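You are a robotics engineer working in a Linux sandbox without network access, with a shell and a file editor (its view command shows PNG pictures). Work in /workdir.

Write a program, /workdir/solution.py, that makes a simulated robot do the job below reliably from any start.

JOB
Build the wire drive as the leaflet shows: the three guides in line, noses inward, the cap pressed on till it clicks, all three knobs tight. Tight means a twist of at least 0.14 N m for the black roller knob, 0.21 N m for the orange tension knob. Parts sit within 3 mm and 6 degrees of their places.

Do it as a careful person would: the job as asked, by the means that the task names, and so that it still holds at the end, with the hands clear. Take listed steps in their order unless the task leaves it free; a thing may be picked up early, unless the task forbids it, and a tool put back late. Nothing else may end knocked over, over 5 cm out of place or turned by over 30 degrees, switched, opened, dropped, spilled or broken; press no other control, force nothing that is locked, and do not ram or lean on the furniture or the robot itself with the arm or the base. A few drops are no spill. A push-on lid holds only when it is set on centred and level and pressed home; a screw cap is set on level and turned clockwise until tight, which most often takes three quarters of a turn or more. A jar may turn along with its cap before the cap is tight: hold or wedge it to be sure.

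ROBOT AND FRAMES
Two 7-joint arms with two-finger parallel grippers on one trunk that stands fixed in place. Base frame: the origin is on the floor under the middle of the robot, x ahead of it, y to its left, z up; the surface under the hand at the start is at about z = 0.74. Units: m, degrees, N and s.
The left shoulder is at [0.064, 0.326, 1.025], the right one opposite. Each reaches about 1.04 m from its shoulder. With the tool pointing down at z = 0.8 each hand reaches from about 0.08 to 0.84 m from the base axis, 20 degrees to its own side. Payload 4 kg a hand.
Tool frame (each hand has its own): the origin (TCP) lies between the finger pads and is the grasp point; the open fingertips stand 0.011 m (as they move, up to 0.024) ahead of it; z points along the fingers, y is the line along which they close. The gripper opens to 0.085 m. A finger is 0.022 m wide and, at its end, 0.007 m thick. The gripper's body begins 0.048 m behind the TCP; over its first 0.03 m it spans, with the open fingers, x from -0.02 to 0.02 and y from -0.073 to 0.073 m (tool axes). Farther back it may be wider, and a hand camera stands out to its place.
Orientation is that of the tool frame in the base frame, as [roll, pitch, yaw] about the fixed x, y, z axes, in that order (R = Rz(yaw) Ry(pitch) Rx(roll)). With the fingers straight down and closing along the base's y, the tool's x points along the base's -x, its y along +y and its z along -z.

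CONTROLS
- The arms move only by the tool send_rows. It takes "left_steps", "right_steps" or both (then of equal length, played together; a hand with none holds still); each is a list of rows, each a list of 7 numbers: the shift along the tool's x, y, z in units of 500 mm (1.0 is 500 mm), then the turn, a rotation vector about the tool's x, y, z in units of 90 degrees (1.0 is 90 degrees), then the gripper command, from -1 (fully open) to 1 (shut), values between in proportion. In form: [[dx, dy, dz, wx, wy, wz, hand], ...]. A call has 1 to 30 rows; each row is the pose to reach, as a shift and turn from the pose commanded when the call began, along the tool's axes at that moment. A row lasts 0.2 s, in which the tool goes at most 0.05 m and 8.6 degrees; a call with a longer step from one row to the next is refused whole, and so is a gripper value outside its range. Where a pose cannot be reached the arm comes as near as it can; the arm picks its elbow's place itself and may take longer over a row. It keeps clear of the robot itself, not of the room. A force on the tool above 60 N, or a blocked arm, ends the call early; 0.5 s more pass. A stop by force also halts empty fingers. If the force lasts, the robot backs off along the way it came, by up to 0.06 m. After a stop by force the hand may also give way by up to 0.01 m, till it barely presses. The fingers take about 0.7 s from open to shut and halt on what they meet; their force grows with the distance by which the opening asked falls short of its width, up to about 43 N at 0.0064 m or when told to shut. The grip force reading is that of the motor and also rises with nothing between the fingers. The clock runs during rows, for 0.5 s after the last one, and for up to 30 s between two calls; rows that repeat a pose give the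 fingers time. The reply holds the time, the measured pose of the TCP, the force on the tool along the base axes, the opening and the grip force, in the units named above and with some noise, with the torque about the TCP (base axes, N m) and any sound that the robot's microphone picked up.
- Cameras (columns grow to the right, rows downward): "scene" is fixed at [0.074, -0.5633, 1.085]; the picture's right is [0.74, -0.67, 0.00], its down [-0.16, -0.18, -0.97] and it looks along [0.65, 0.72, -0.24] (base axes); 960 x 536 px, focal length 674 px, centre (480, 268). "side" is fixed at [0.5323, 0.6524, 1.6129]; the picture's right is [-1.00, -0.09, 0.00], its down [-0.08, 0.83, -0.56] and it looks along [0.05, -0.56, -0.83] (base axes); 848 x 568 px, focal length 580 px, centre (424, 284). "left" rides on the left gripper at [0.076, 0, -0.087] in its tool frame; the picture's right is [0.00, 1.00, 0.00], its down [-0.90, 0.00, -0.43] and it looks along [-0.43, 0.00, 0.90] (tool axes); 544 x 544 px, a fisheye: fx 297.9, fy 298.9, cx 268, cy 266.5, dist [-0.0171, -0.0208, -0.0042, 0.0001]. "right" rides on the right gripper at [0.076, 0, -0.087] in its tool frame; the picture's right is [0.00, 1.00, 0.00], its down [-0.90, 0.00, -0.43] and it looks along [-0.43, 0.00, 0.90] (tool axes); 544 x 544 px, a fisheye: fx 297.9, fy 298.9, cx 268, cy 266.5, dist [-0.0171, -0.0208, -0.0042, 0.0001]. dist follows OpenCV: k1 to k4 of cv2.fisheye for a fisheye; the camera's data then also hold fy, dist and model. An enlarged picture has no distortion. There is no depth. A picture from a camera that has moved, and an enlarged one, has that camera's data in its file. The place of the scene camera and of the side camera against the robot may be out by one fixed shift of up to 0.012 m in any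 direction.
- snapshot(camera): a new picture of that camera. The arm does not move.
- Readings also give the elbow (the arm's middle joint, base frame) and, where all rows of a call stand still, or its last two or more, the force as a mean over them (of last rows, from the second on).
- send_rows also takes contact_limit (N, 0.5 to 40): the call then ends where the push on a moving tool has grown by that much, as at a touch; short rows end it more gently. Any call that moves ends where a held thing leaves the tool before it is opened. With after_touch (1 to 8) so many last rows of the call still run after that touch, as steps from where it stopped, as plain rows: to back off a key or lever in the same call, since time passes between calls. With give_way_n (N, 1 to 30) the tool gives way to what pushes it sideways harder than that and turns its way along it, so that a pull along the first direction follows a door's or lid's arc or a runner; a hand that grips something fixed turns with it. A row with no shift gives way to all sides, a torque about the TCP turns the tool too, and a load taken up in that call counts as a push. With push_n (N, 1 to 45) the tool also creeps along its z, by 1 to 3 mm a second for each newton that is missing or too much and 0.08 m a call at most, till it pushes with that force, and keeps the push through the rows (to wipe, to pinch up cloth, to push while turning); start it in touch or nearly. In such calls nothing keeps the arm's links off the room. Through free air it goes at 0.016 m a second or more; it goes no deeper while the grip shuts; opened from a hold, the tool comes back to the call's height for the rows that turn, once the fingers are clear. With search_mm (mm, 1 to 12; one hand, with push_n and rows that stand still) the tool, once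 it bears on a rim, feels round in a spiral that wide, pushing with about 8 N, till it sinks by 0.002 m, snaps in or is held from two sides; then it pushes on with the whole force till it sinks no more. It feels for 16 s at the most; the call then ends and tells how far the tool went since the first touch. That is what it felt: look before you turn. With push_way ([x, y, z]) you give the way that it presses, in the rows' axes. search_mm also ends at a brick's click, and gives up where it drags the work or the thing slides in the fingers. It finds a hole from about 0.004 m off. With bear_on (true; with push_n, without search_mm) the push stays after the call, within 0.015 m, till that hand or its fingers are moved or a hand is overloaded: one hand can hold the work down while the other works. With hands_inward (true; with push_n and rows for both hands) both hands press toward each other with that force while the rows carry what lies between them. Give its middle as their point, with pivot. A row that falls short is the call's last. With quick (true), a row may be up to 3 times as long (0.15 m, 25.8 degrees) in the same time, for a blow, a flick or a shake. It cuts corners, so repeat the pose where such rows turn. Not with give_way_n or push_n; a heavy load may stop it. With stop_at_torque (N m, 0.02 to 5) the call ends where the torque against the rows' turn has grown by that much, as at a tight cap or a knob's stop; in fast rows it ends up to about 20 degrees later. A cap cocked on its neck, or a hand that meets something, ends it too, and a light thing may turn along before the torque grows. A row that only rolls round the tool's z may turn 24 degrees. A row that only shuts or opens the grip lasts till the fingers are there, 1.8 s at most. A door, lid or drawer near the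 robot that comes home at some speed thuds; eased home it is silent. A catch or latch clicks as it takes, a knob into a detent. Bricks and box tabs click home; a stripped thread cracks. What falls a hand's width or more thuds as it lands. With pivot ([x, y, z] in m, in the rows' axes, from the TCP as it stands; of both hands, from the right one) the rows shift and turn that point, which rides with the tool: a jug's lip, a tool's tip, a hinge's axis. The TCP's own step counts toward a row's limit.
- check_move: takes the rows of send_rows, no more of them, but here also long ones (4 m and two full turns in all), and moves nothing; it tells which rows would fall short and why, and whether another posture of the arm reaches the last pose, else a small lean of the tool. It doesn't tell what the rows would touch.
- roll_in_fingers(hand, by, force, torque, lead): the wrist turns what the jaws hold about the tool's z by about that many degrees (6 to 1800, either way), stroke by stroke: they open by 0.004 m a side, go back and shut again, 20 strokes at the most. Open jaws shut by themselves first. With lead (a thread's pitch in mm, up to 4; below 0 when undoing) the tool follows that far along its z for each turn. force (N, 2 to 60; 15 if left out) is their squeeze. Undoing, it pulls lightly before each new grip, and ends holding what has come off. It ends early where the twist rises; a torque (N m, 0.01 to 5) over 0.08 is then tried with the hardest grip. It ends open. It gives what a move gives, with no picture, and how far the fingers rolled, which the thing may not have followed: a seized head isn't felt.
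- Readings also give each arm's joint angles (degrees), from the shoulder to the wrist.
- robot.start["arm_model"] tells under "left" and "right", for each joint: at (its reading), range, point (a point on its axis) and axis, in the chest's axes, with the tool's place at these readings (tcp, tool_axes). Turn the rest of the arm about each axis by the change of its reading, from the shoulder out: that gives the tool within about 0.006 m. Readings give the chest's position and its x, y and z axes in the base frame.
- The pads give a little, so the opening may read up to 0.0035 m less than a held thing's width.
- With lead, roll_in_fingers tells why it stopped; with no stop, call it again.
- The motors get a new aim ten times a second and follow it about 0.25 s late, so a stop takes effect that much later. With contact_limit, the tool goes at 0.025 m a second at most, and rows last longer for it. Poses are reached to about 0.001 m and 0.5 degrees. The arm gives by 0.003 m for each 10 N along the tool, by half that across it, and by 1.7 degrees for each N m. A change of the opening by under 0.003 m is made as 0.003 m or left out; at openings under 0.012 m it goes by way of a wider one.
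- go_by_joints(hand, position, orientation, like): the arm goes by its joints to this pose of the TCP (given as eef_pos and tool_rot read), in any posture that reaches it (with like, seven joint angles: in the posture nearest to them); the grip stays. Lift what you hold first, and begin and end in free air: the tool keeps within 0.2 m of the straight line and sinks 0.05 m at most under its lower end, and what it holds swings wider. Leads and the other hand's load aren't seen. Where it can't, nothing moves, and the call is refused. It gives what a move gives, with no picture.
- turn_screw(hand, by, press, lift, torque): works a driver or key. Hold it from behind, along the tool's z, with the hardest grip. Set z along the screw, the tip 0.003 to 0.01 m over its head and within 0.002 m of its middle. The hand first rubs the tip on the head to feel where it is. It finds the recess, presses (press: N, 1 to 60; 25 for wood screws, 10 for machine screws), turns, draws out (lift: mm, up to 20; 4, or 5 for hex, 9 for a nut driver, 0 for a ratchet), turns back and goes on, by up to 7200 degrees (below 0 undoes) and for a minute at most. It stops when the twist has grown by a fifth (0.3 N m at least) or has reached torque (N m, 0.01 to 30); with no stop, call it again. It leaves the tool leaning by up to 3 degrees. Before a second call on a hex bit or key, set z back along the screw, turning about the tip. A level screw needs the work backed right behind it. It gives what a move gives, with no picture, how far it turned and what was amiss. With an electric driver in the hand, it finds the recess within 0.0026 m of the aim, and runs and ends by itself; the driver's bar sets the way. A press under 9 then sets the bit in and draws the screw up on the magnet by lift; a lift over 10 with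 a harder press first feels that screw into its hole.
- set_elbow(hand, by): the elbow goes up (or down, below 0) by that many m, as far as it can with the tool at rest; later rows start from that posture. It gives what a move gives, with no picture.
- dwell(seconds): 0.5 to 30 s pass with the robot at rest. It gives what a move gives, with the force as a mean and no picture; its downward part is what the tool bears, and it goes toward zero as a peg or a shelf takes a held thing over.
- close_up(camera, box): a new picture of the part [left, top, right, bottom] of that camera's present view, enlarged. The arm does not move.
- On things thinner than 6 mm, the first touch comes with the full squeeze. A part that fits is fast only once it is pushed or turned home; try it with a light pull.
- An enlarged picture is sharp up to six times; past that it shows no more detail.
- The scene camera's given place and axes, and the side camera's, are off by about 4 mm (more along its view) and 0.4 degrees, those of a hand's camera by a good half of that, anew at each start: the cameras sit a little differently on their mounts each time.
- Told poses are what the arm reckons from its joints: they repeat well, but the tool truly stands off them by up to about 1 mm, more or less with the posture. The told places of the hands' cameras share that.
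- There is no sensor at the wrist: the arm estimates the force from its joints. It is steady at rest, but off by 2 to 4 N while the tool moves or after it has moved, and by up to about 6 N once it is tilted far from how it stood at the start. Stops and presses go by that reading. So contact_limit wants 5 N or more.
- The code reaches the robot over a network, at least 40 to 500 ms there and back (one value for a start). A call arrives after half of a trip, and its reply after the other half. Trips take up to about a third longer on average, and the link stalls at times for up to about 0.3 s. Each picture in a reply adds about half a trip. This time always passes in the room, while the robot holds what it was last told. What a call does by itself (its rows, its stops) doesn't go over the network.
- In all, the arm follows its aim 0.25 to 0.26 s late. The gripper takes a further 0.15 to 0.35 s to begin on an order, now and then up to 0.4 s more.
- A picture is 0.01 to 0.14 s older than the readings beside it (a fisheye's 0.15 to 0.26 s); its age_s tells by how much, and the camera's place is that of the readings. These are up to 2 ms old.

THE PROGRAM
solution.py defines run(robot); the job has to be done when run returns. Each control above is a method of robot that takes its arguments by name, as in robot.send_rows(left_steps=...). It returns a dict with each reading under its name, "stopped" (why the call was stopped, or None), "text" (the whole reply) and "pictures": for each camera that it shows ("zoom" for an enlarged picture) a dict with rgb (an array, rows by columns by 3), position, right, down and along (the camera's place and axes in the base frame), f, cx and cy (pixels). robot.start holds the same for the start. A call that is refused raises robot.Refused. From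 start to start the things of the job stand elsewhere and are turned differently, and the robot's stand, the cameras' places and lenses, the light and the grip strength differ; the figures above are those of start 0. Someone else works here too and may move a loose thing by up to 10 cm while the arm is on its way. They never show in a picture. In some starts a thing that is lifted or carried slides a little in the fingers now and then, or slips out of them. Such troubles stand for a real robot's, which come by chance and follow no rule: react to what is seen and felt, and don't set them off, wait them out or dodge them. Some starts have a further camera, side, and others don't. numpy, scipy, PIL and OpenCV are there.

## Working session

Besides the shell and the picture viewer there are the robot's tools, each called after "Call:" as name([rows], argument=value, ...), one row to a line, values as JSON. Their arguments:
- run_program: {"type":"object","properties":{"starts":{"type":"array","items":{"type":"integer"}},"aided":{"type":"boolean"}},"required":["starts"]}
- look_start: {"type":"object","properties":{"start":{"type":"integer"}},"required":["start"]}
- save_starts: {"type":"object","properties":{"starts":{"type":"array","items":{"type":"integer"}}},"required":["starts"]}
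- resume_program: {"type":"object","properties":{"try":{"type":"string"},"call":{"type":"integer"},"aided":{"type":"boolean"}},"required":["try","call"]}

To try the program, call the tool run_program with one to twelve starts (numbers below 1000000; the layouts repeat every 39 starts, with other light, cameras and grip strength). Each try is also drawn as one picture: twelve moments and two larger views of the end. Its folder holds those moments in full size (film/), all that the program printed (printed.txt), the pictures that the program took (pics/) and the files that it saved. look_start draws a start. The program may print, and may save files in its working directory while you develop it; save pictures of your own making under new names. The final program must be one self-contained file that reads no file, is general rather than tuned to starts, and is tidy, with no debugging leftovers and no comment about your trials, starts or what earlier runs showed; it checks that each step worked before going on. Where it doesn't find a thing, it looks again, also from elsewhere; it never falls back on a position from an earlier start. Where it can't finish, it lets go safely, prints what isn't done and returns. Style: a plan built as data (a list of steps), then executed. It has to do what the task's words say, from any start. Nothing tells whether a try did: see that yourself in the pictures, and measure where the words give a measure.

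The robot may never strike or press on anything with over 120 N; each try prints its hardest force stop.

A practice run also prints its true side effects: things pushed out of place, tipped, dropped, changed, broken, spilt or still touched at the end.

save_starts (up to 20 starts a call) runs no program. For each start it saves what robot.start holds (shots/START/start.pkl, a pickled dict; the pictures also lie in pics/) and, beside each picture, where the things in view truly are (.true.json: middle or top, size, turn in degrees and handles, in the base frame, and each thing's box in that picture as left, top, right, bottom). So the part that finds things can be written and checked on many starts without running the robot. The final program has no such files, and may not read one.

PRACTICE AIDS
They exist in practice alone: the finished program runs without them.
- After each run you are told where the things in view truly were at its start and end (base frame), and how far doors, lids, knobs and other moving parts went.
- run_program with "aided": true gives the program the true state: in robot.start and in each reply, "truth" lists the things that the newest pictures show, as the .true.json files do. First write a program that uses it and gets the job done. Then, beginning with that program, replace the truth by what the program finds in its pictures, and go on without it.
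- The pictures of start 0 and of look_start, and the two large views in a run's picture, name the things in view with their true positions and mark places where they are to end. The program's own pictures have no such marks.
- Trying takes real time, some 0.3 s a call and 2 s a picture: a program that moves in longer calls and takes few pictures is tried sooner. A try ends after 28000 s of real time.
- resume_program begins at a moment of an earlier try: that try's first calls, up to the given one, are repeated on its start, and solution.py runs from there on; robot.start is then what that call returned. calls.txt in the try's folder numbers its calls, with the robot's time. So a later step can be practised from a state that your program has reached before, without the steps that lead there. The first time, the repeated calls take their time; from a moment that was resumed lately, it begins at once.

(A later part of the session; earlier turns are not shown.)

```bash
cd /workdir && cat src/a_head.py src/b_shape.py src/c_parts.py
```

```text
"""Builds the wire drive of the leaflet with two arms and their hand cameras.

Lengths are in mm and angles in degrees. A pose is a 4 x 4 matrix in the robot's base frame, unless its
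name says otherwise. Things are found by fitting the edges of their models to enlarged pictures.
"""
from collections import namedtuple
from contextlib import contextmanager
from copy import copy, deepcopy
from dataclasses import dataclass, replace
from functools import cached_property, lru_cache
from itertools import product

import cv2
import numpy as np
from scipy.optimize import least_squares
from scipy.spatial.transform import Rotation

# ---------------------------------------------------------------- poses


def shift(x=0.0, y=0.0, z=0.0):
    T = np.eye(4)
    T[:3, 3] = x, y, z
    return T


def turn(x=0.0, y=0.0, z=0.0):
    T = np.eye(4)
    T[:3, :3] = Rotation.from_rotvec([x, y, z], degrees=True).as_matrix()
    return T


def inv(T):
    return np.linalg.inv(T)


def apply(T, points):
    return np.asarray(points, float) @ T[:3, :3].T + T[:3, 3]


def nudged(T, d):
    """T shifted by d[:3] and turned about its own origin by d[3:], both along the base axes."""
    N = turn(*d[3:]) @ T
    N[:3, 3] = T[:3, 3] + d[:3]
    return N


def rotvec(T):
    return Rotation.from_matrix(T[:3, :3]).as_rotvec(degrees=True)


def gap(A, B):
    """The nudge that takes A to B."""
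    return np.r_[B[:3, 3] - A[:3, 3], rotvec(B @ inv(A))]


def norm(v):
    return np.linalg.norm(v, axis=-1)


def unit(v):
    return v / (norm(v)[..., None] + 1e-12)


def wrap(angle, period=360.0):
    return (angle + period / 2) % period - period / 2


def heading(T):
    return np.degrees(np.arctan2(T[1, 0], T[0, 0]))


def lean(T):
    return np.degrees(np.arccos(np.clip(T[2, 2], -1, 1)))


def level(T, z):
    """The pose stood upright at that height."""
    return shift(T[0, 3], T[1, 3], z) @ turn(z=heading(T))


def about(point, angle):
    """The turn about the upright line through the point."""
    return shift(*point) @ turn(z=angle) @ shift(*-np.array(point))


def around(T, radius, low, high):
    """The corners of a box in the frame T."""
    return apply(T, list(product((-radius, radius), (-radius, radius), (low, high))))


# ---------------------------------------------------------------- models


class Shape:
    """A thing's edges (point and tangent) and its solids (upright cylinders and boxes), in its own frame."""

    def __init__(self, spacing=1.2):
        self.spacing = spacing
        self.curves, self.cones, self.cylinders, self.boxes, self.stars, self.ribs = [], [], [], [], [], []

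    def _line(self, a, b):
        a, b = np.array(a, float), np.array(b, float)
        n = max(1, int(norm(b - a) / self.spacing))
        along = (np.arange(n)[:, None] + 1.0) / (n + 1)
        return np.c_[a + (b - a) * along, np.tile(unit(b - a), (n, 1))]

    def _circle(self, r, z, x=0.0, y=0.0, lobes=0, depth=0.0):
        n = max(16, int(2 * np.pi * r / self.spacing))
        n = lobes * max(4, n // lobes) if lobes else n
        a = np.arange(n) * 2 * np.pi / n
        r, dr = r - depth * (1 - np.cos(lobes * a)) / 2, -depth * lobes * np.sin(lobes * a) / 2
        c, s = np.cos(a), np.sin(a)
        return np.c_[x + r * c, y + r * s, np.full(n, z), unit(np.c_[dr * c - r * s, dr * s + r * c, np.zeros(n)])]

    def ring(self, r, z, x=0.0, y=0.0):
        self.curves.append(self._circle(r, z, x, y))
        return self

    def bore(self, r, z1, x=0.0, y=0.0):
        return self.ring(r, 0, x, y).ring(r, z1, x, y)

    def outline(self, corners, z):
        for a, b in zip(corners, corners[1:] + corners[:1]):
            self.curves.append(self._line((*a, z), (*b, z)))
        return self

    def rectangle(self, x0, x1, y0, y1, z):
        return self.outline([(x0, y0), (x1, y0), (x1, y1), (x0, y1)], z)

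    def lathe(self, profile, x=0.0, y=0.0):
        """A turned part; the profile lists (radius, height) from the bottom up."""
        for r, z in profile:
            self.ring(r, z, x, y)
        for (r0, z0), (r1, z1) in zip(profile, profile[1:]):
            if z1 > z0:
                self.cylinders.append((x, y, min(r0, r1), z0, z1))
            if z1 > z0 + 2:
                self.cones.append(((x, y, z0), (x, y, z1), r0, r1))
        return self

    def star(self, r, z0, z1, lobes, depth):
        """A gear or a lobed grip."""
        self.curves.append(self._circle(r, z1, lobes=lobes, depth=depth))
        self.cylinders.append((0, 0, r - depth / 2, z0, z1))
        self.stars.append((self.curves[-1], r - depth / 2, z0, z1))
        for x, y in (r * turn(z=360 * k / lobes)[:2, 0] for k in range(lobes)):
            self.ribs.append(self._line((x, y, z0 + 1), (x, y, z1 - 1))[::2])
        return self

    def smoothed(self):
        """A copy with the teeth or lobes evened out."""
        plain = deepcopy(self)
        while plain.stars:
            curve, r, z0, z1 = plain.stars.pop()
            plain.curves = [other for other in plain.curves if other is not curve]
            plain.lathe([(r, z0), (r, z1)])
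        return plain

    def block(self, x0, x1, y0, y1, z0, z1):
        self.rectangle(x0, x1, y0, y1, z0).rectangle(x0, x1, y0, y1, z1)
        self.curves += [self._line((x, y, z0), (x, y, z1)) for x, y in product((x0, x1), (y0, y1))]
        return self.solid(x0, x1, y0, y1, z0, z1)

    def solid(self, *bounds):
        self.boxes.append(bounds)
        return self

    def rod(self, profile, z):
        """A round bar along x at height z; the profile lists (radius, x)."""
        for (r0, x0), (r1, x1) in zip(profile, profile[1:]):
            self.cones.append(((x0, 0, z), (x1, 0, z), r0, r1))
            r = 0.7 * min(r0, r1)
            self.solid(min(x0, x1), max(x0, x1), -r, r, z - r, z + r)
        end = self._circle(profile[-1][0], 0)
        self.curves.append(end[:, [2, 0, 1, 5, 3, 4]] + [profile[-1][1], 0, z, 0, 0, 0])
        return self

    @property
    def points(self):
        return np.vstack(self.curves)[:, :3]

    @property
    def middle(self):
        return self.points.mean(0)

    def edges(self, eye):
        """The edges and the outlines that may show from the eye."""
        found = self.curves + [rib for rib in self.ribs if unit(rib[0, :2]) @ unit(eye)[:2] > 0.72]
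        for curve, _, z0, z1 in self.stars if unit(eye)[2] < 0.5 else []:
            found.append(curve + (0, 0, z0 - z1, 0, 0, 0))
            outermost = curve[np.argsort(curve[:, :2] @ (eye[1], -eye[0]))[[0, -1]], :2]
            found += [self._line((x, y, z0), (x, y, z1)) for x, y in outermost]
        for a, b, ra, rb in self.cones:
            a, b = np.array(a, float), np.array(b, float)
            axis = unit(b - a)
            to_eye = eye - a - axis * ((eye - a) @ axis)
            s = min(ra / (norm(to_eye) + 1e-9), 1.0)
            for side in (-1, 1):
                out = side * np.sqrt(1 - s * s) * np.cross(axis, unit(to_eye)) + s * unit(to_eye)
                found.append(self._line(a + ra * out, b + rb * out))
        return np.vstack(found)

    def hides(self, points, eye, skin=0.15):
        """Which points lie behind this thing's solids, seen from the eye."""
        d = eye - points
        d[abs(d) < 1e-9] = 1e-9
        hidden = np.zeros(len(points), bool)
        for x, y, r, z0, z1 in self.cylinders:
            q = points[:, :2] - (x, y)
            a, b = (d[:, :2] ** 2).sum(1), (q * d[:, :2]).sum(1)
            root = np.sqrt(np.maximum(b * b - a * ((q ** 2).sum(1) - (r - skin) ** 2), 0))
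            t0, t1 = np.sort([(z0 + skin - points[:, 2]) / d[:, 2], (z1 - skin - points[:, 2]) / d[:, 2]], axis=0)
            hidden |= np.maximum(np.maximum((-b - root) / a, t0), 0) < np.minimum(np.minimum((root - b) / a, t1), 1)
        for box in self.boxes:
            t0, t1 = np.sort([(np.add(box[0::2], skin) - points) / d, (np.add(box[1::2], -skin) - points) / d], axis=0)
            hidden |= np.maximum(t0.max(1), 0) < np.minimum(t1.min(1), 1)
        return hidden

    def distance(self, points):
        """How far each point is from the solids (below 0 inside)."""
        best = np.full(len(points), np.inf)
        outs = [np.c_[norm(points[:, :2] - (x, y)) - r, np.maximum(z0 - points[:, 2], points[:, 2] - z1)]
                for x, y, r, z0, z1 in self.cylinders]
        outs += [np.maximum(box[0::2] - points, points - box[1::2]) for box in self.boxes]
        for out in outs:
            best = np.minimum(best, norm(np.maximum(out, 0)) + np.minimum(out.max(1), 0))
        return best


def distances(points, bodies):
    """How far each point is from the nearest of the bodies; a body is a shape and its pose."""
    return np.min([np.full(len(points), np.inf)] + [shape.distance(apply(inv(T), points)) for shape, T in bodies], 0)


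# ---------------------------------------------------------------- the kit

TABLE = 740.0
PLATE = 78.0  # the top of the base's plate over the table


def base_shape():
    """The origin is on the plate's top in the middle of the wire's line; x runs with the wire."""
    base = Shape(1.6).rectangle(-94.1, 94.1, -64.1, 68.8, -1.3).rectangle(-70.1, -20.05, -62.2, -50.1, 0)
    base.solid(-75, 75, -45, 50, -PLATE, -50).solid(-95, 95, -65, 70, -50, -3).solid(-92, 92, -62, 67, -3, 0)
    base.lathe([(3, 0), (3, 12.4), (2, 13.9)]).lathe([(5, 0), (5, 18), (3.8, 19.9)], 0, -36)
    base.lathe([(8, 0), (8, 22.5), (3.9, 22.5), (3.9, 36.8), (3, 38.5)], 0, 52)
    for side in (-1, 1):
        for y in (-52.2, 56.9):
            base.ring(5.55, 0.15, side * 80, y).solid(side * 80 - 10, side * 80 + 10, y - 10, y + 10, -PLATE, -50)
        base.lathe([(5, 0), (5, 20.6), (3.8, 22.5), (3, 22.5), (3, 28), (2, 29.5)], side * 30, -20)
        base.lathe([(4, 0), (4, 29.7), (2.8, 31.5)], side * 30, 20)
        x = side * 72
        base.rectangle(x - 10.3, x + 10.3, -12.2, 12.2, 8.4).rectangle(x - 7.4, x + 7.4, -9.45, 9.45, 8.4)
        base.solid(x - 10.3, x + 10.3, -12.2, 12.2, 0, 8.4)
    return base


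def end_guide_shape():
    return Shape().block(-6.75, 6.75, -8.8, 8.8, 0.3, 31.9).rod([(4, 7), (4, 17), (1.8, 26)], 16)


def bridge_shape():
    corners = [(-42, -11), (42, -11), (42, 11), (12, 11), (12, 44), (-12, 44), (-12, 11), (-42, 11)]
    bridge = Shape().outline(corners, 0).outline(corners, 8).solid(-42, 42, -11, 11, 0, 8).solid(-12, 12, 0, 44, 0, 8)
    return bridge.bore(4.6, 8, -30, 0).bore(4.6, 8, 30, 0).bore(4.6, 8, 0, 32).block(-16.6, 16.6, -5.2, 5.2, 8, 19.7)


@dataclass(frozen=True)
class Grip:
    """Where the pads may bear on a part."""
    heading: float  # of the line of closing, in the part's frame
    width: float
    low: float  # the strip on which they bear reaches from this height
    high: float  # to this one
    x: float = 0.0
    y: float = 0.0
    axial: bool = False  # the line of closing is the part's axis instead, and the strip runs outward

    @property
    def frame(self):
        """The frame with y along the line of closing and z along the strip."""
        return shift(z=self.width / 2) @ turn(x=90) if self.axial else shift(self.x, self.y) @ turn(z=self.heading + 90)


def pinch(thickness, inner, outer):
    return Grip(0, thickness, inner, outer, axial=True)


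@dataclass(eq=False)
class Kind:
    name: str
    colour: tuple  # the log of red and of blue over green
    radius: float
    height: float
    folds: int  # it looks the same after a turn of 360 / folds degrees (0: after any turn)
    shape: Shape
    grips: list  # the best first
    spare_grips: list  # further ones, for a part that has fallen
    reversible: bool = False  # it is the same upside down

    @cached_property
    def plain(self):
        return self.shape.smoothed()

    @property
    def centre(self):
        return np.r_[self.shape.middle[:2], self.height / 2]

    @property
    def outline(self):
        """About the most that it covers of a picture, as an area."""
        return 4 * self.radius * max(self.radius, self.height)

    def righted(self, pose):
        """Of the poses in which it looks the same, the more upright."""
        return pose @ shift(z=self.height) @ turn(x=180) if self.reversible and lean(pose) > 90 else pose

    def squared(self, pose):
        """A lying round part's pose, spun a little so that some of its grips close on a level line."""
        spin = np.degrees(np.arctan2(-pose[2, 0], pose[2, 1]))
        if self.folds == 1 or abs(pose[2, 2]) > 0.5:
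            return pose
        return pose @ turn(z=wrap(spin, 15) if self.folds else spin)

    @property
    def likenesses(self):
        folds = self.folds or 36
        return [turn(z=360 * k / folds) for k in range(folds)]


BASE = base_shape()
UNDER_PLATE = Shape().solid(-95, 95, -65, 70, -PLATE, -3)  # from here nothing can be lifted straight up
PINION = Kind(
    "brass pinion", (0.3, -0.9), 14, 10, 28,
    Shape().bore(5.3, 10).star(14.3, 0, 10, 28, 1.8),
    [Grip(0, 27, 2.5, 10)], [Grip(0, 27, 0, 7.5), pinch(10, 6, 14)], reversible=True)
CENTRE_GUIDE = Kind(
    "white centre guide", (0.1, -0.2), 8, 30, 2,
    Shape().ring(3.5, 0).lathe([(7, 0), (7, 29.3)]).rod([(2, 7), (2, 10.4)], 16.3).rod([(2, -7), (2, -10.4)], 16.3),
    [Grip(90, 14, 13, 29), Grip(60, 14, 13, 29), Grip(120, 14, 13, 29), Grip(0, 14, 20.5, 29), Grip(90, 14, 23.5, 29)],
    [Grip(a, 14, *band) for a in range(0, 180, 15) for band in ((0, 12), (20.5, 29))] + [pinch(29.5, -6, 6)])
CAP = Kind(
    "yellow shaft cap", (0.2, -0.9), 9, 16, 0,
    Shape().ring(5.2, 0).ring(8.9, 11.1).lathe([(8.9, 0.7), (8.9, 14.5)]),
    [Grip(0, 18, 4, 14)], [Grip(0, 18, 0, 10)])
DRIVE_GEAR = Kind(
    "black drive gear", (0.05, -0.05), 20, 22, 40,
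    Shape().bore(5.3, 22).lathe([(11, 10), (11, 21), (10, 22)]).star(20.6, 0, 10, 40, 1.6),
    [Grip(0, 22, 12.5, 21)], [Grip(0, 40, 0, 10), pinch(10, 12, 20)])
FEED_ROLLER = Kind(
    "grooved feed roller", (0.1, -0.15), 19, 12, 0,
    Shape().ring(11.3, 11.4).bore(12, 12).lathe([(19, 0.5), (19, 11.4), (18.4, 12)]),
    [Grip(0, 38, 2.5, 11)], [Grip(0, 38, 1, 9.5), pinch(12, 12, 19)], reversible=True)
ROLLER_KNOB = Kind(
    "black roller knob", (0.05, -0.05), 13.5, 23, 8,
    Shape().bore(3.3, 23).ring(7.7, 0).lathe([(13.5, 0), (13.5, 2.2), (7.9, 2.2), (7.9, 9)]).star(13.1, 9, 23, 8, 2.3),
    [Grip(22.5, 25.5, 12, 23)], [Grip(0, 26.5, 8, 18), Grip(22.5, 26.5, 8, 18), Grip(0, 27, 0, 11)])
PRESSURE_ROLLER = Kind(
    "geared pressure roller", (0.1, -0.15), 20, 22, 40,
    Shape().bore(4.3, 21.4).ring(5, 22).lathe([(19, 10), (19, 21.4), (18.4, 22)]).star(20.7, 0, 10, 40, 1.5),
    [Grip(0, 38, 12.5, 21)], [Grip(0, 40, 0, 10), pinch(22, 8, 19)])
INLET_GUIDE = Kind(
    "blue inlet guide", (-0.4, 0.4), 13, 32, 1, end_guide_shape(),
    [Grip(90, 18, 14, 32), Grip(0, 14, 22.5, 32)], [Grip(90, 18, 0, 18), Grip(0, 14, 0, 9.5), pinch(32, -6, 6)],
    reversible=True)
OUTLET_GUIDE = replace(INLET_GUIDE, name="brass outlet guide", colour=(0.25, -0.85))
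BRIDGE = Kind(
    "red pressure bridge", (0.8, -0.2), 44, 20, 1, bridge_shape(),
    [Grip(90, 10.5, 10.5, 19), Grip(0, 36, 10.5, 19)],
    [Grip(0, 24, 0, 8, 0, 28), Grip(0, 24, 0, 8, 0, 37), Grip(90, 22, 0, 8, -30, 0), Grip(90, 22, 0, 8, 30, 0)])
TENSION_KNOB = Kind(
    "orange tension knob", (0.8, -0.6), 14.5, 34, 10,
    Shape().bore(4.3, 34).lathe([(8.8, 0), (8.8, 16)]).star(14.6, 16, 34, 10, 2.3),
    [Grip(18, 28.5, 18, 34)], [Grip(0, 28.5, 16, 28), Grip(18, 28.5, 16, 28), Grip(0, 18, 0, 13)])

NOZZLES = np.array([(x, 0, 16.3) for x in (-10, -9, -8, 8, 9, 10)])  # the centre guide's brass
NOZZLE_TOPS = np.vstack([NOZZLES + way for way in ((0, 0, 2), (0, 1.3, 1.4), (0, -1.3, 1.4))])
PITCH = 1.0  # of the knobs' threads


@dataclass(eq=False)
class Place:
    kind: Kind
    seat: np.ndarray  # in the base's frame
    entry: float  # how far over the seat the part meets its post or socket
    rest: float = 0.0  # how far over the seat it stays till it is pressed or screwed home
    tight: float = 0.0  # the twist (N m) at which a knob is tight
    covers: "Place" = None  # a part that cannot be set right any more once this one is on


ON_MOTOR = Place(PINION, shift(0, -36, 0), 20)
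IN_MIDDLE = Place(CENTRE_GUIDE, shift(0, 0, 0), 14)
OVER_PINION = Place(CAP, shift(0, -36, 10), 10, 1.5)
GEARS = [Place(DRIVE_GEAR, shift(x, -20, 0), 29.5) for x in (-30, 30)]
FEEDS = [Place(FEED_ROLLER, shift(x, -20, 10), 19.5) for x in (-30, 30)]
KNOBS = [Place(ROLLER_KNOB, shift(x, -20, 22.5), 7, 6, 0.14) for x in (-30, 30)]
PRESSERS = [Place(PRESSURE_ROLLER, shift(x, 20, 0), 31.5) for x in (-30, 30)]
AT_INLET = Place(INLET_GUIDE, shift(-72, 0, 0), 8.5)
AT_OUTLET = Place(OUTLET_GUIDE, shift(72, 0, 0) @ turn(z=180), 8.5)
OVER_PRESSERS = Place(BRIDGE, shift(0, 20, 22.5), 16, covers=IN_MIDDLE)
OVER_BRIDGE = Place(TENSION_KNOB, shift(0, 52, 30.5), 8, 6, 0.21)

PLAN = [
    ("seat", ON_MOTOR), ("seat", IN_MIDDLE),
    ("seat", OVER_PINION), ("press", OVER_PINION),
    ("seat", GEARS[0]), ("seat", GEARS[1]),
    ("seat", FEEDS[0]), ("seat", FEEDS[1]),
    ("seat", KNOBS[0]), ("screw", KNOBS[0]), ("seat", KNOBS[1]), ("screw", KNOBS[1]),
    ("seat", PRESSERS[0]), ("seat", PRESSERS[1]),
    ("seat", AT_INLET), ("seat", AT_OUTLET),
    ("seat", OVER_PRESSERS),
    ("seat", OVER_BRIDGE), ("screw", OVER_BRIDGE),
]
PLACES = [place for action, place in PLAN if action == "seat"]
KINDS = list(dict.fromkeys(place.kind for place in PLACES))
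```

```bash
cd /workdir && cat src/d_view.py src/d_wstray.py
```

```text
# ---------------------------------------------------------------- pictures


def to_pixels(picture, d):
    """Where points, given in the camera's frame, lie in a fisheye or an enlarged picture."""
    if picture.get("model") != "fisheye":
        return d[..., :2] / np.maximum(d[..., 2:], 1) * picture["f"] + (picture["cx"], picture["cy"])
    angle = np.arctan2(norm(d[..., :2]), d[..., 2])
    bent = angle * (1 + sum(k * angle ** (2 * i + 2) for i, k in enumerate(picture["dist"])))
    return unit(d[..., :2]) * bent[..., None] * (picture["f"], picture["fy"]) + (picture["cx"], picture["cy"])


def doubled(normals):
    return np.c_[normals[:, 0] ** 2 - normals[:, 1] ** 2, 2 * normals[:, 0] * normals[:, 1]]


class View:
    """A hand camera's picture with the poses of the camera (x right, y down, z along the view) and the hand."""

    def __init__(self, picture, tool, mount, opening):
        self.picture, self.tool, self.camera = picture, tool, tool @ mount
        self.hand = hand_shape(opening), tool
        self.size = np.array(picture["rgb"].shape[1::-1])
        self.fields = {}

    @cached_property
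    def log(self):
        return cv2.GaussianBlur(np.log(self.picture["rgb"].astype(np.float32) + 8), (0, 0), 1.0)

    @cached_property
    def warmth(self):
        return self.log[..., 0] - self.log[..., 2]

    @property
    def eye(self):
        return self.camera[:3, 3]

    def project(self, points, camera=None):
        return to_pixels(self.picture, apply(inv(self.camera if camera is None else camera), points))

    def scale(self, point):
        """Pixels to the mm at that point."""
        return self.picture["f"] / max(apply(inv(self.camera), point)[2], 1)

    def sample(self, image, pixels):
        """The image's values at a two-dimensional array of pixels."""
        return cv2.remap(image, np.asarray(pixels, np.float32), None, cv2.INTER_LINEAR)

    def field(self, blur):
        """Edge directions as (cos, sin) of twice their angle, with a length of up to 1 for a clear edge."""
        blur = max(1.0, round(blur * 2) / 2)
        if blur not in self.fields:
            soft = cv2.GaussianBlur(self.log, (0, 0), 0.5 * blur)
            gx, gy = (cv2.Sobel(soft, cv2.CV_32F, *d) / 8 for d in ((1, 0), (0, 1)))
            xx, yy, xy = (cv2.GaussianBlur((a * b).sum(2), (0, 0), 0.6 * blur)
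                          for a, b in ((gx, gx), (gy, gy), (gx, gy)))
            floor = 4 * np.median(xx + yy) + (0.06 / (1.5 + blur)) ** 2
            self.fields[blur] = np.dstack([xx - yy, 2 * xy]) / (xx + yy + floor)[..., None]
        return self.fields[blur]

    def sees(self, points, bodies):
        """Which points lie in the picture, and behind neither the hand nor the bodies."""
        pixels = self.project(points)
        seen = ((pixels > 4) & (pixels < self.size - 5)).all(-1)
        for shape, T in [*bodies, self.hand]:
            seen[seen] = ~shape.hides(apply(inv(T), points[seen]), apply(inv(T), self.eye))
        return seen

    def edges(self, shape, T, others, cut=True):
        """The model's edge points that this picture should show, their pixels, and their normals there."""
        eye = apply(inv(T), self.eye)
        edges = shape.edges(eye)
        edges = edges[~shape.hides(edges[:, :3], eye)]
        edges = edges[self.sees(apply(T, edges[:, :3]), others)] if cut else edges
        pixels = self.project(apply(T, edges[:, :3]))
        along = unit(self.project(apply(T, edges[:, :3] + 0.1 * edges[:, 3:])) - pixels)
        return edges[:, :3], pixels, along[:, ::-1] * (1, -1)

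    def agreement(self, shape, T, others, blur=0.25):
        """How well the picture shows the model's edges, the inner ones too (up to 1), and how many there are."""
        _, pixels, normals = self.edges(shape, T, others)
        if len(pixels) < 24:
            return 0.0, 0
        values = (self.sample(self.field(blur * self.scale(T[:3, 3])), pixels[None])[0] * doubled(normals)).sum(1)
        inner = values[np.argsort(norm(pixels - pixels.mean(0)))[:len(values) // 6]]
        return min(values.mean(), inner.mean() + 0.3), len(values)

    def snap(self, pixels, normals, reach):
        """How far along its normal the picture's edge lies from each pixel, and a weight for it."""
        steps = np.arange(-np.ceil(2 * reach) - 2, np.ceil(2 * reach) + 3) / 2
        line = pixels[:, None] + steps[:, None] * normals[:, None]
        aside = (normals[:, ::-1] * (1.3, -1.3))[:, None]
        profile = sum(self.sample(self.log, line + k * aside) for k in (-1, 0, 1)) / 3
        slope = norm(profile[:, 2:] - profile[:, :-2])
        before, here, after = slope[:, :-2], slope[:, 1:-1], slope[:, 2:]
        steps = steps[2:-2]
        merit = ((here > before) & (here >= after)) * np.sqrt(here) * np.exp(-0.5 * (steps / (0.6 * reach)) ** 2)
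        best = np.arange(len(pixels)), merit.argmax(1)
        fine = (before - after)[best] / np.minimum((before + after - 2 * here)[best], -1e-9) / 4
        weight = np.clip((here[best] - 0.012) / 0.05, 0, 1) * (merit[best] > 0)
        return steps[best[1]] + np.clip(fine, -0.25, 0.25), weight


def match(view, shape, poses, others, spread, step, axes=((1, 0, 0), (0, 1, 0))):
    """Tries the poses, each shifted over a grid along two axes; gives the one that suits the edges best."""
    line = np.arange(-np.ceil(spread / step), np.ceil(spread / step) + 1) * step
    grid = np.array(list(product(line, line))) @ np.array(axes, float)
    best = -1.0, poses[0]
    for T in poses:
        points, pixels, normals = view.edges(shape, T, others)
        if len(points) < 12:
            continue
        every = slice(None, None, 1 + len(points) // 400)
        pixels, normals, middle = pixels[every], normals[every], apply(T, points.mean(0))
        field = view.field(0.7 * step * view.scale(middle))
        moved = np.float32(pixels) + np.float32(view.project(middle + grid) - view.project(middle))[:, None]
        scores = view.sample(field, moved).reshape(len(grid), -1) @ np.float32(doubled(normals)).ravel() / len(pixels)
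        if scores.max() > best[0]:
            best = scores.max(), shift(*grid[scores.argmax()]) @ T
    return best[1]


def adjust(sights, model, start, sigma, reaches):
    """Least squares on edges. A sight is (view, shape, others); model(x, i) gives the poses of camera and
    thing in sight i. The parameters x are held to their start by sigma."""
    x, sigma = np.array(start, float), np.array(sigma, float)
    for reach in reaches:
        rows, errors, weights = [], [], []
        for i, (view, shape, others) in enumerate(sights):
            view.camera, T = model(x, i)
            points, pixels, normals = view.edges(shape, T, others)
            if len(points) == 0:
                continue
            scale = view.scale(apply(T, points.mean(0)))
            offsets, weight = view.snap(pixels, normals, max(1.5, reach * scale))
            trials = [model(x + 0.01 * e, i) for e in np.eye(len(x))]
            rows.append(np.array([((view.project(apply(U, points), C) - pixels) * normals).sum(1)
                                  for C, U in trials]).T / (0.01 * scale))
            errors.append(offsets / scale)
            weights.append(weight)
        if not rows:
            break
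        J, e, w, dx = np.vstack(rows), np.concatenate(errors), np.concatenate(weights), np.zeros(len(x))
        for _ in range(6):
            W = w / (1 + ((e - J @ dx) / (0.4 * reach)) ** 2) / 0.5 ** 2
            stiffness = J.T @ (J * W[:, None]) + np.diag(sigma ** -2)
            dx = np.linalg.solve(stiffness, J.T @ (W * e) + (start - x) / sigma ** 2)
        x = x + dx
    return x


Fit = namedtuple("Fit", "pose score count")

FLAT = (3, 3, 0.01, 0.01, 0.01, 3)  # how free a thing is that rests on a level surface


def refine(view, shape, T, sigma, others, reaches=(1.2, 0.8, 0.5, 0.4), depth=3.0):
    """The pose near T that fits the picture best. Sigma tells how free each of its six parameters is, and
    depth how far the camera's place may be out along the line of sight."""
    view, camera = copy(view), view.camera
    sight = unit(apply(T, shape.middle) - view.eye)

    def model(x, _):
        return shift(*-x[6] * sight) @ camera, nudged(T, x[:6])

    view.camera, T = model(adjust([(view, shape, others)], model, np.zeros(7), (*sigma, depth), reaches), 0)
    return Fit(T, *view.agreement(shape, T, others))


def locate(view, kind, guess, others, spread, swing):
    """Finds a resting part within the spread and the swing of a guess."""
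    step = 0.6 if kind.folds > 20 else 1.2
    swing = min(swing, 180 / kind.folds) if kind.folds else 0
    n = int(np.radians(swing) * kind.radius / step)
    middle = apply(guess, kind.shape.middle)
    poses = [about(middle, k * swing / (n + 0.5)) @ guess for k in range(-n, n + 1)]
    fit = refine(view, kind.shape, match(view, kind.shape, poses, others, spread, step), FLAT, others)
    return with_nozzles(view, fit.pose, others) if kind is CENTRE_GUIDE else fit


def brassiness(view, T, points):
    """How much warmer than the white centre guide in that pose the picture is at points in its frame."""
    white = np.median(view.sample(view.warmth, view.project(around(T, 3, 24, 28))[None]))
    return np.clip(view.sample(view.warmth, view.project(apply(T, points))[None])[0] - white, 0, 0.6)


def with_nozzles(view, T, others):
    """The centre guide's fit, turned so that its nozzles lie where the picture shows brass."""
    poses = [T @ turn(z=a) for a in range(-90, 90, 2)]
    evidence = [(brassiness(view, U, NOZZLE_TOPS) - 0.2)
                @ view.sees(apply(U, NOZZLE_TOPS), [(CENTRE_GUIDE.shape, U), *others]) for U in poses]
    evidence = sum(np.roll(evidence, k) for k in range(-2, 3)) / 5
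    fit = refine(view, CENTRE_GUIDE.shape, poses[evidence.argmax()], FLAT, others)
    return fit if evidence.max() > 1.5 else Fit(T, 0.0, 0)


def locate_base(view, guess, others, spread, swing):
    if not swing:
        T = match(view, BASE, [guess], others, spread, 0.5)
        return refine(view, BASE, T, (2, 2, 0.01, 0.01, 0.01, 0.3), others, (1.8, 1.2, 0.7, 0.5), 1.0)
    poses = [shift(z=z) @ guess @ turn(z=a) for a in range(-swing, swing + 1) for z in (-4, 0, 4)]
    T = match(view, BASE, poses, others, spread, 1.0)
    return refine(view, BASE, T, (3, 3, 3, 0.4, 0.4, 3), others, (1.8, 1.2, 0.7, 0.5), 0.01)


# ---------------------------------------------------------------- finding a fallen part

Sighting = namedtuple("Sighting", "score pose")
TILE = 27.0  # half the side of the cubes that are searched
OVER_PLATE = list(product((-72, -24, 24, 72), (-46, 2, 50), (30,)))


def ranked(sightings):
    return sorted(sightings, key=lambda sighting: -sighting.score)


def lattice(low, high, step):
    return np.array(list(product(*(np.arange(a, b + 0.1, step) for a, b in zip(low, high)))))


def attitudes(kind, tilt):
    """The ways in which a part can lie at that tilt, with its centre at the origin."""
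    n = max(1, round(24 * np.sin(np.radians(tilt))))
    return [turn(z=360 * k / n) @ turn(y=tilt) @ turn(z=spin) @ shift(*-kind.centre)
            for k, spin in product(range(n), range(0, 360, 15) if kind.folds == 1 else (0,))]


def coloured(views, kind, points):
    """Which points have the part's colour in all views but one."""
    votes = 0
    for view in views:
        log = view.sample(cv2.GaussianBlur(view.log, (0, 0), 3), view.project(points)[None])[0]
        votes += norm(log[:, [0, 2]] - log[:, [1]] - kind.colour) < 0.45
    return votes >= len(views) - 1


def sweep(views, shape, turns, spots, step):
    """Tries each of the turns at all of the spots, in all views at once; gives each turn's best sighting, ranked."""
    middle, maps, found = spots.mean(0), [], []
    for view in views:
        pace = 0.6 * step * view.scale(middle)
        cells = np.round((view.project(spots) - view.project(middle)) / pace) @ (1, 1j)
        cells, index = np.unique(cells * pace, return_inverse=True)
        maps.append((view, view.field(1.2 * pace), np.float32([cells.real, cells.imag]).T[:, None], index))
    for T in turns:
        sunk = spots[:, 2] + apply(T, shape.points)[:, 2].min() < TABLE - step - 1
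        scores = -10.0 * sunk
        for view, field, cells, index in maps:
            _, pixels, normals = view.edges(shape, shift(*middle) @ T, [], cut=False)
            every = slice(None, None, 1 + len(pixels) // 100)
            values = view.sample(field, np.float32(pixels[every]) + cells).reshape(len(cells), -1)
            scores += (values @ np.float32(doubled(normals[every])).ravel())[index] / len(pixels[every])
        found.append(Sighting(scores.max() / len(views), shift(*spots[scores.argmax()]) @ T))
    return ranked(found)


def narrowed(views, kind, T):
    """A finer sweep round a rough pose."""
    centre = apply(T, kind.centre)
    leans = product((-9, -3, 3, 9), (-9, -3, 3, 9), (-6, 0, 6) if kind.folds == 1 else (0,))
    turns = [shift(*-centre) @ T @ shift(*kind.centre) @ turn(*a) @ shift(*-kind.centre) for a in leans]
    return sweep(views, kind.plain, turns, lattice(centre - 4, centre + 4, 1), 1)[0].pose


def fitted_to(views, shape, T, others, reaches):
    pivot = shift(*shape.middle)

    def model(x, i):
        return views[i].camera, nudged(T @ pivot, x) @ inv(pivot)

    sights = [(view, shape, others) for view in views]
    return model(adjust(sights, model, np.zeros(6), (3, 3, 3, 8, 8, 8), reaches), 0)[1]


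def rated(views, kind, T, others):
    scores, counts = np.array([view.agreement(kind.shape, T, others, 0.4) for view in views]).T
    score = scores @ counts / (counts.sum() + 60)
    if kind is CENTRE_GUIDE:  # little else tells its ends apart
        score += 0.5 * np.mean([brassiness(view, T, NOZZLES) for view in views]) - 0.15
    return Sighting(score, T)


def can_rest(kind, T, others):
    """Whether the part in that pose is borne by the table or by other things, and is inside none of them."""
    skin = apply(T, kind.plain.points)
    core, height = 0.8 * skin + 0.2 * apply(T, kind.centre), skin[:, 2].min() - TABLE
    built = [(shape, pose) for shape, pose in others if pose[2, 3] > TABLE + 1]
    return (height > -5 and min(height, distances(skin, others).min()) < 8 and distances(skin, built).min() > -3.3
            and np.mean(distances(core, others) < 0) < 0.5)


def polished(views, kind, T, others):
    """The sighting near T that fits all views best, let down on the table if it is close to that."""
    T = fitted_to(views, kind.plain, T, others, (1.6, 1.2, 1))
    if kind.folds > 1:
        spins = np.arange(0, 360 / kind.folds, 30 / kind.radius)
        T = ranked(rated(views, kind, T @ turn(z=a), others) for a in spins)[0].pose
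    T = fitted_to(views, kind.shape, T, others, (1, 1, 0.7, 0.7, 0.5))
    height = apply(T, kind.plain.points)[:, 2].min() - TABLE
    score = rated(views, kind, T, others).score if can_rest(kind, T, others) else 0.0
    return Sighting(score, shift(z=-height) @ T if height < 5 else T)


def find_fallen(views, kind, middle, others, hints):
    """The best sighting of a part that lies in any attitude in the tile with that middle; hints are likely poses."""
    step = min(max(kind.radius, kind.height / 2) / 6, 4)
    spots = lattice(middle - TILE, middle + TILE, step)
    spots = spots[(distances(spots, [body for body in others if body[0] is not BASE]) > 1) & (spots[:, 2] > TABLE + 3)]
    if len(spots) == 0 or coloured(views, kind, spots).sum() * step ** 3 < 1500:
        return Sighting(0.0, shift(*middle))
    rough = [T for tilt in range(0, (90 if kind.reversible else 180) + 1, 15)
             for _, T in sweep(views, kind.plain, attitudes(kind, tilt), spots, step)[:3 if tilt == 90 else 1]]
    found = ranked(polished(views, kind, narrowed(views, kind, T), others) for T in rough)
    hints = [T for T in hints if abs(T[:2, 3] - middle[:2]).max() < TILE]
    hints += [narrowed(views, kind, found[0].pose @ shift(z=z) @ turn(y=180)) for z in (9, kind.height)]
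    return ranked(found + [polished(views, kind, T, others) for T in hints])[0]
```

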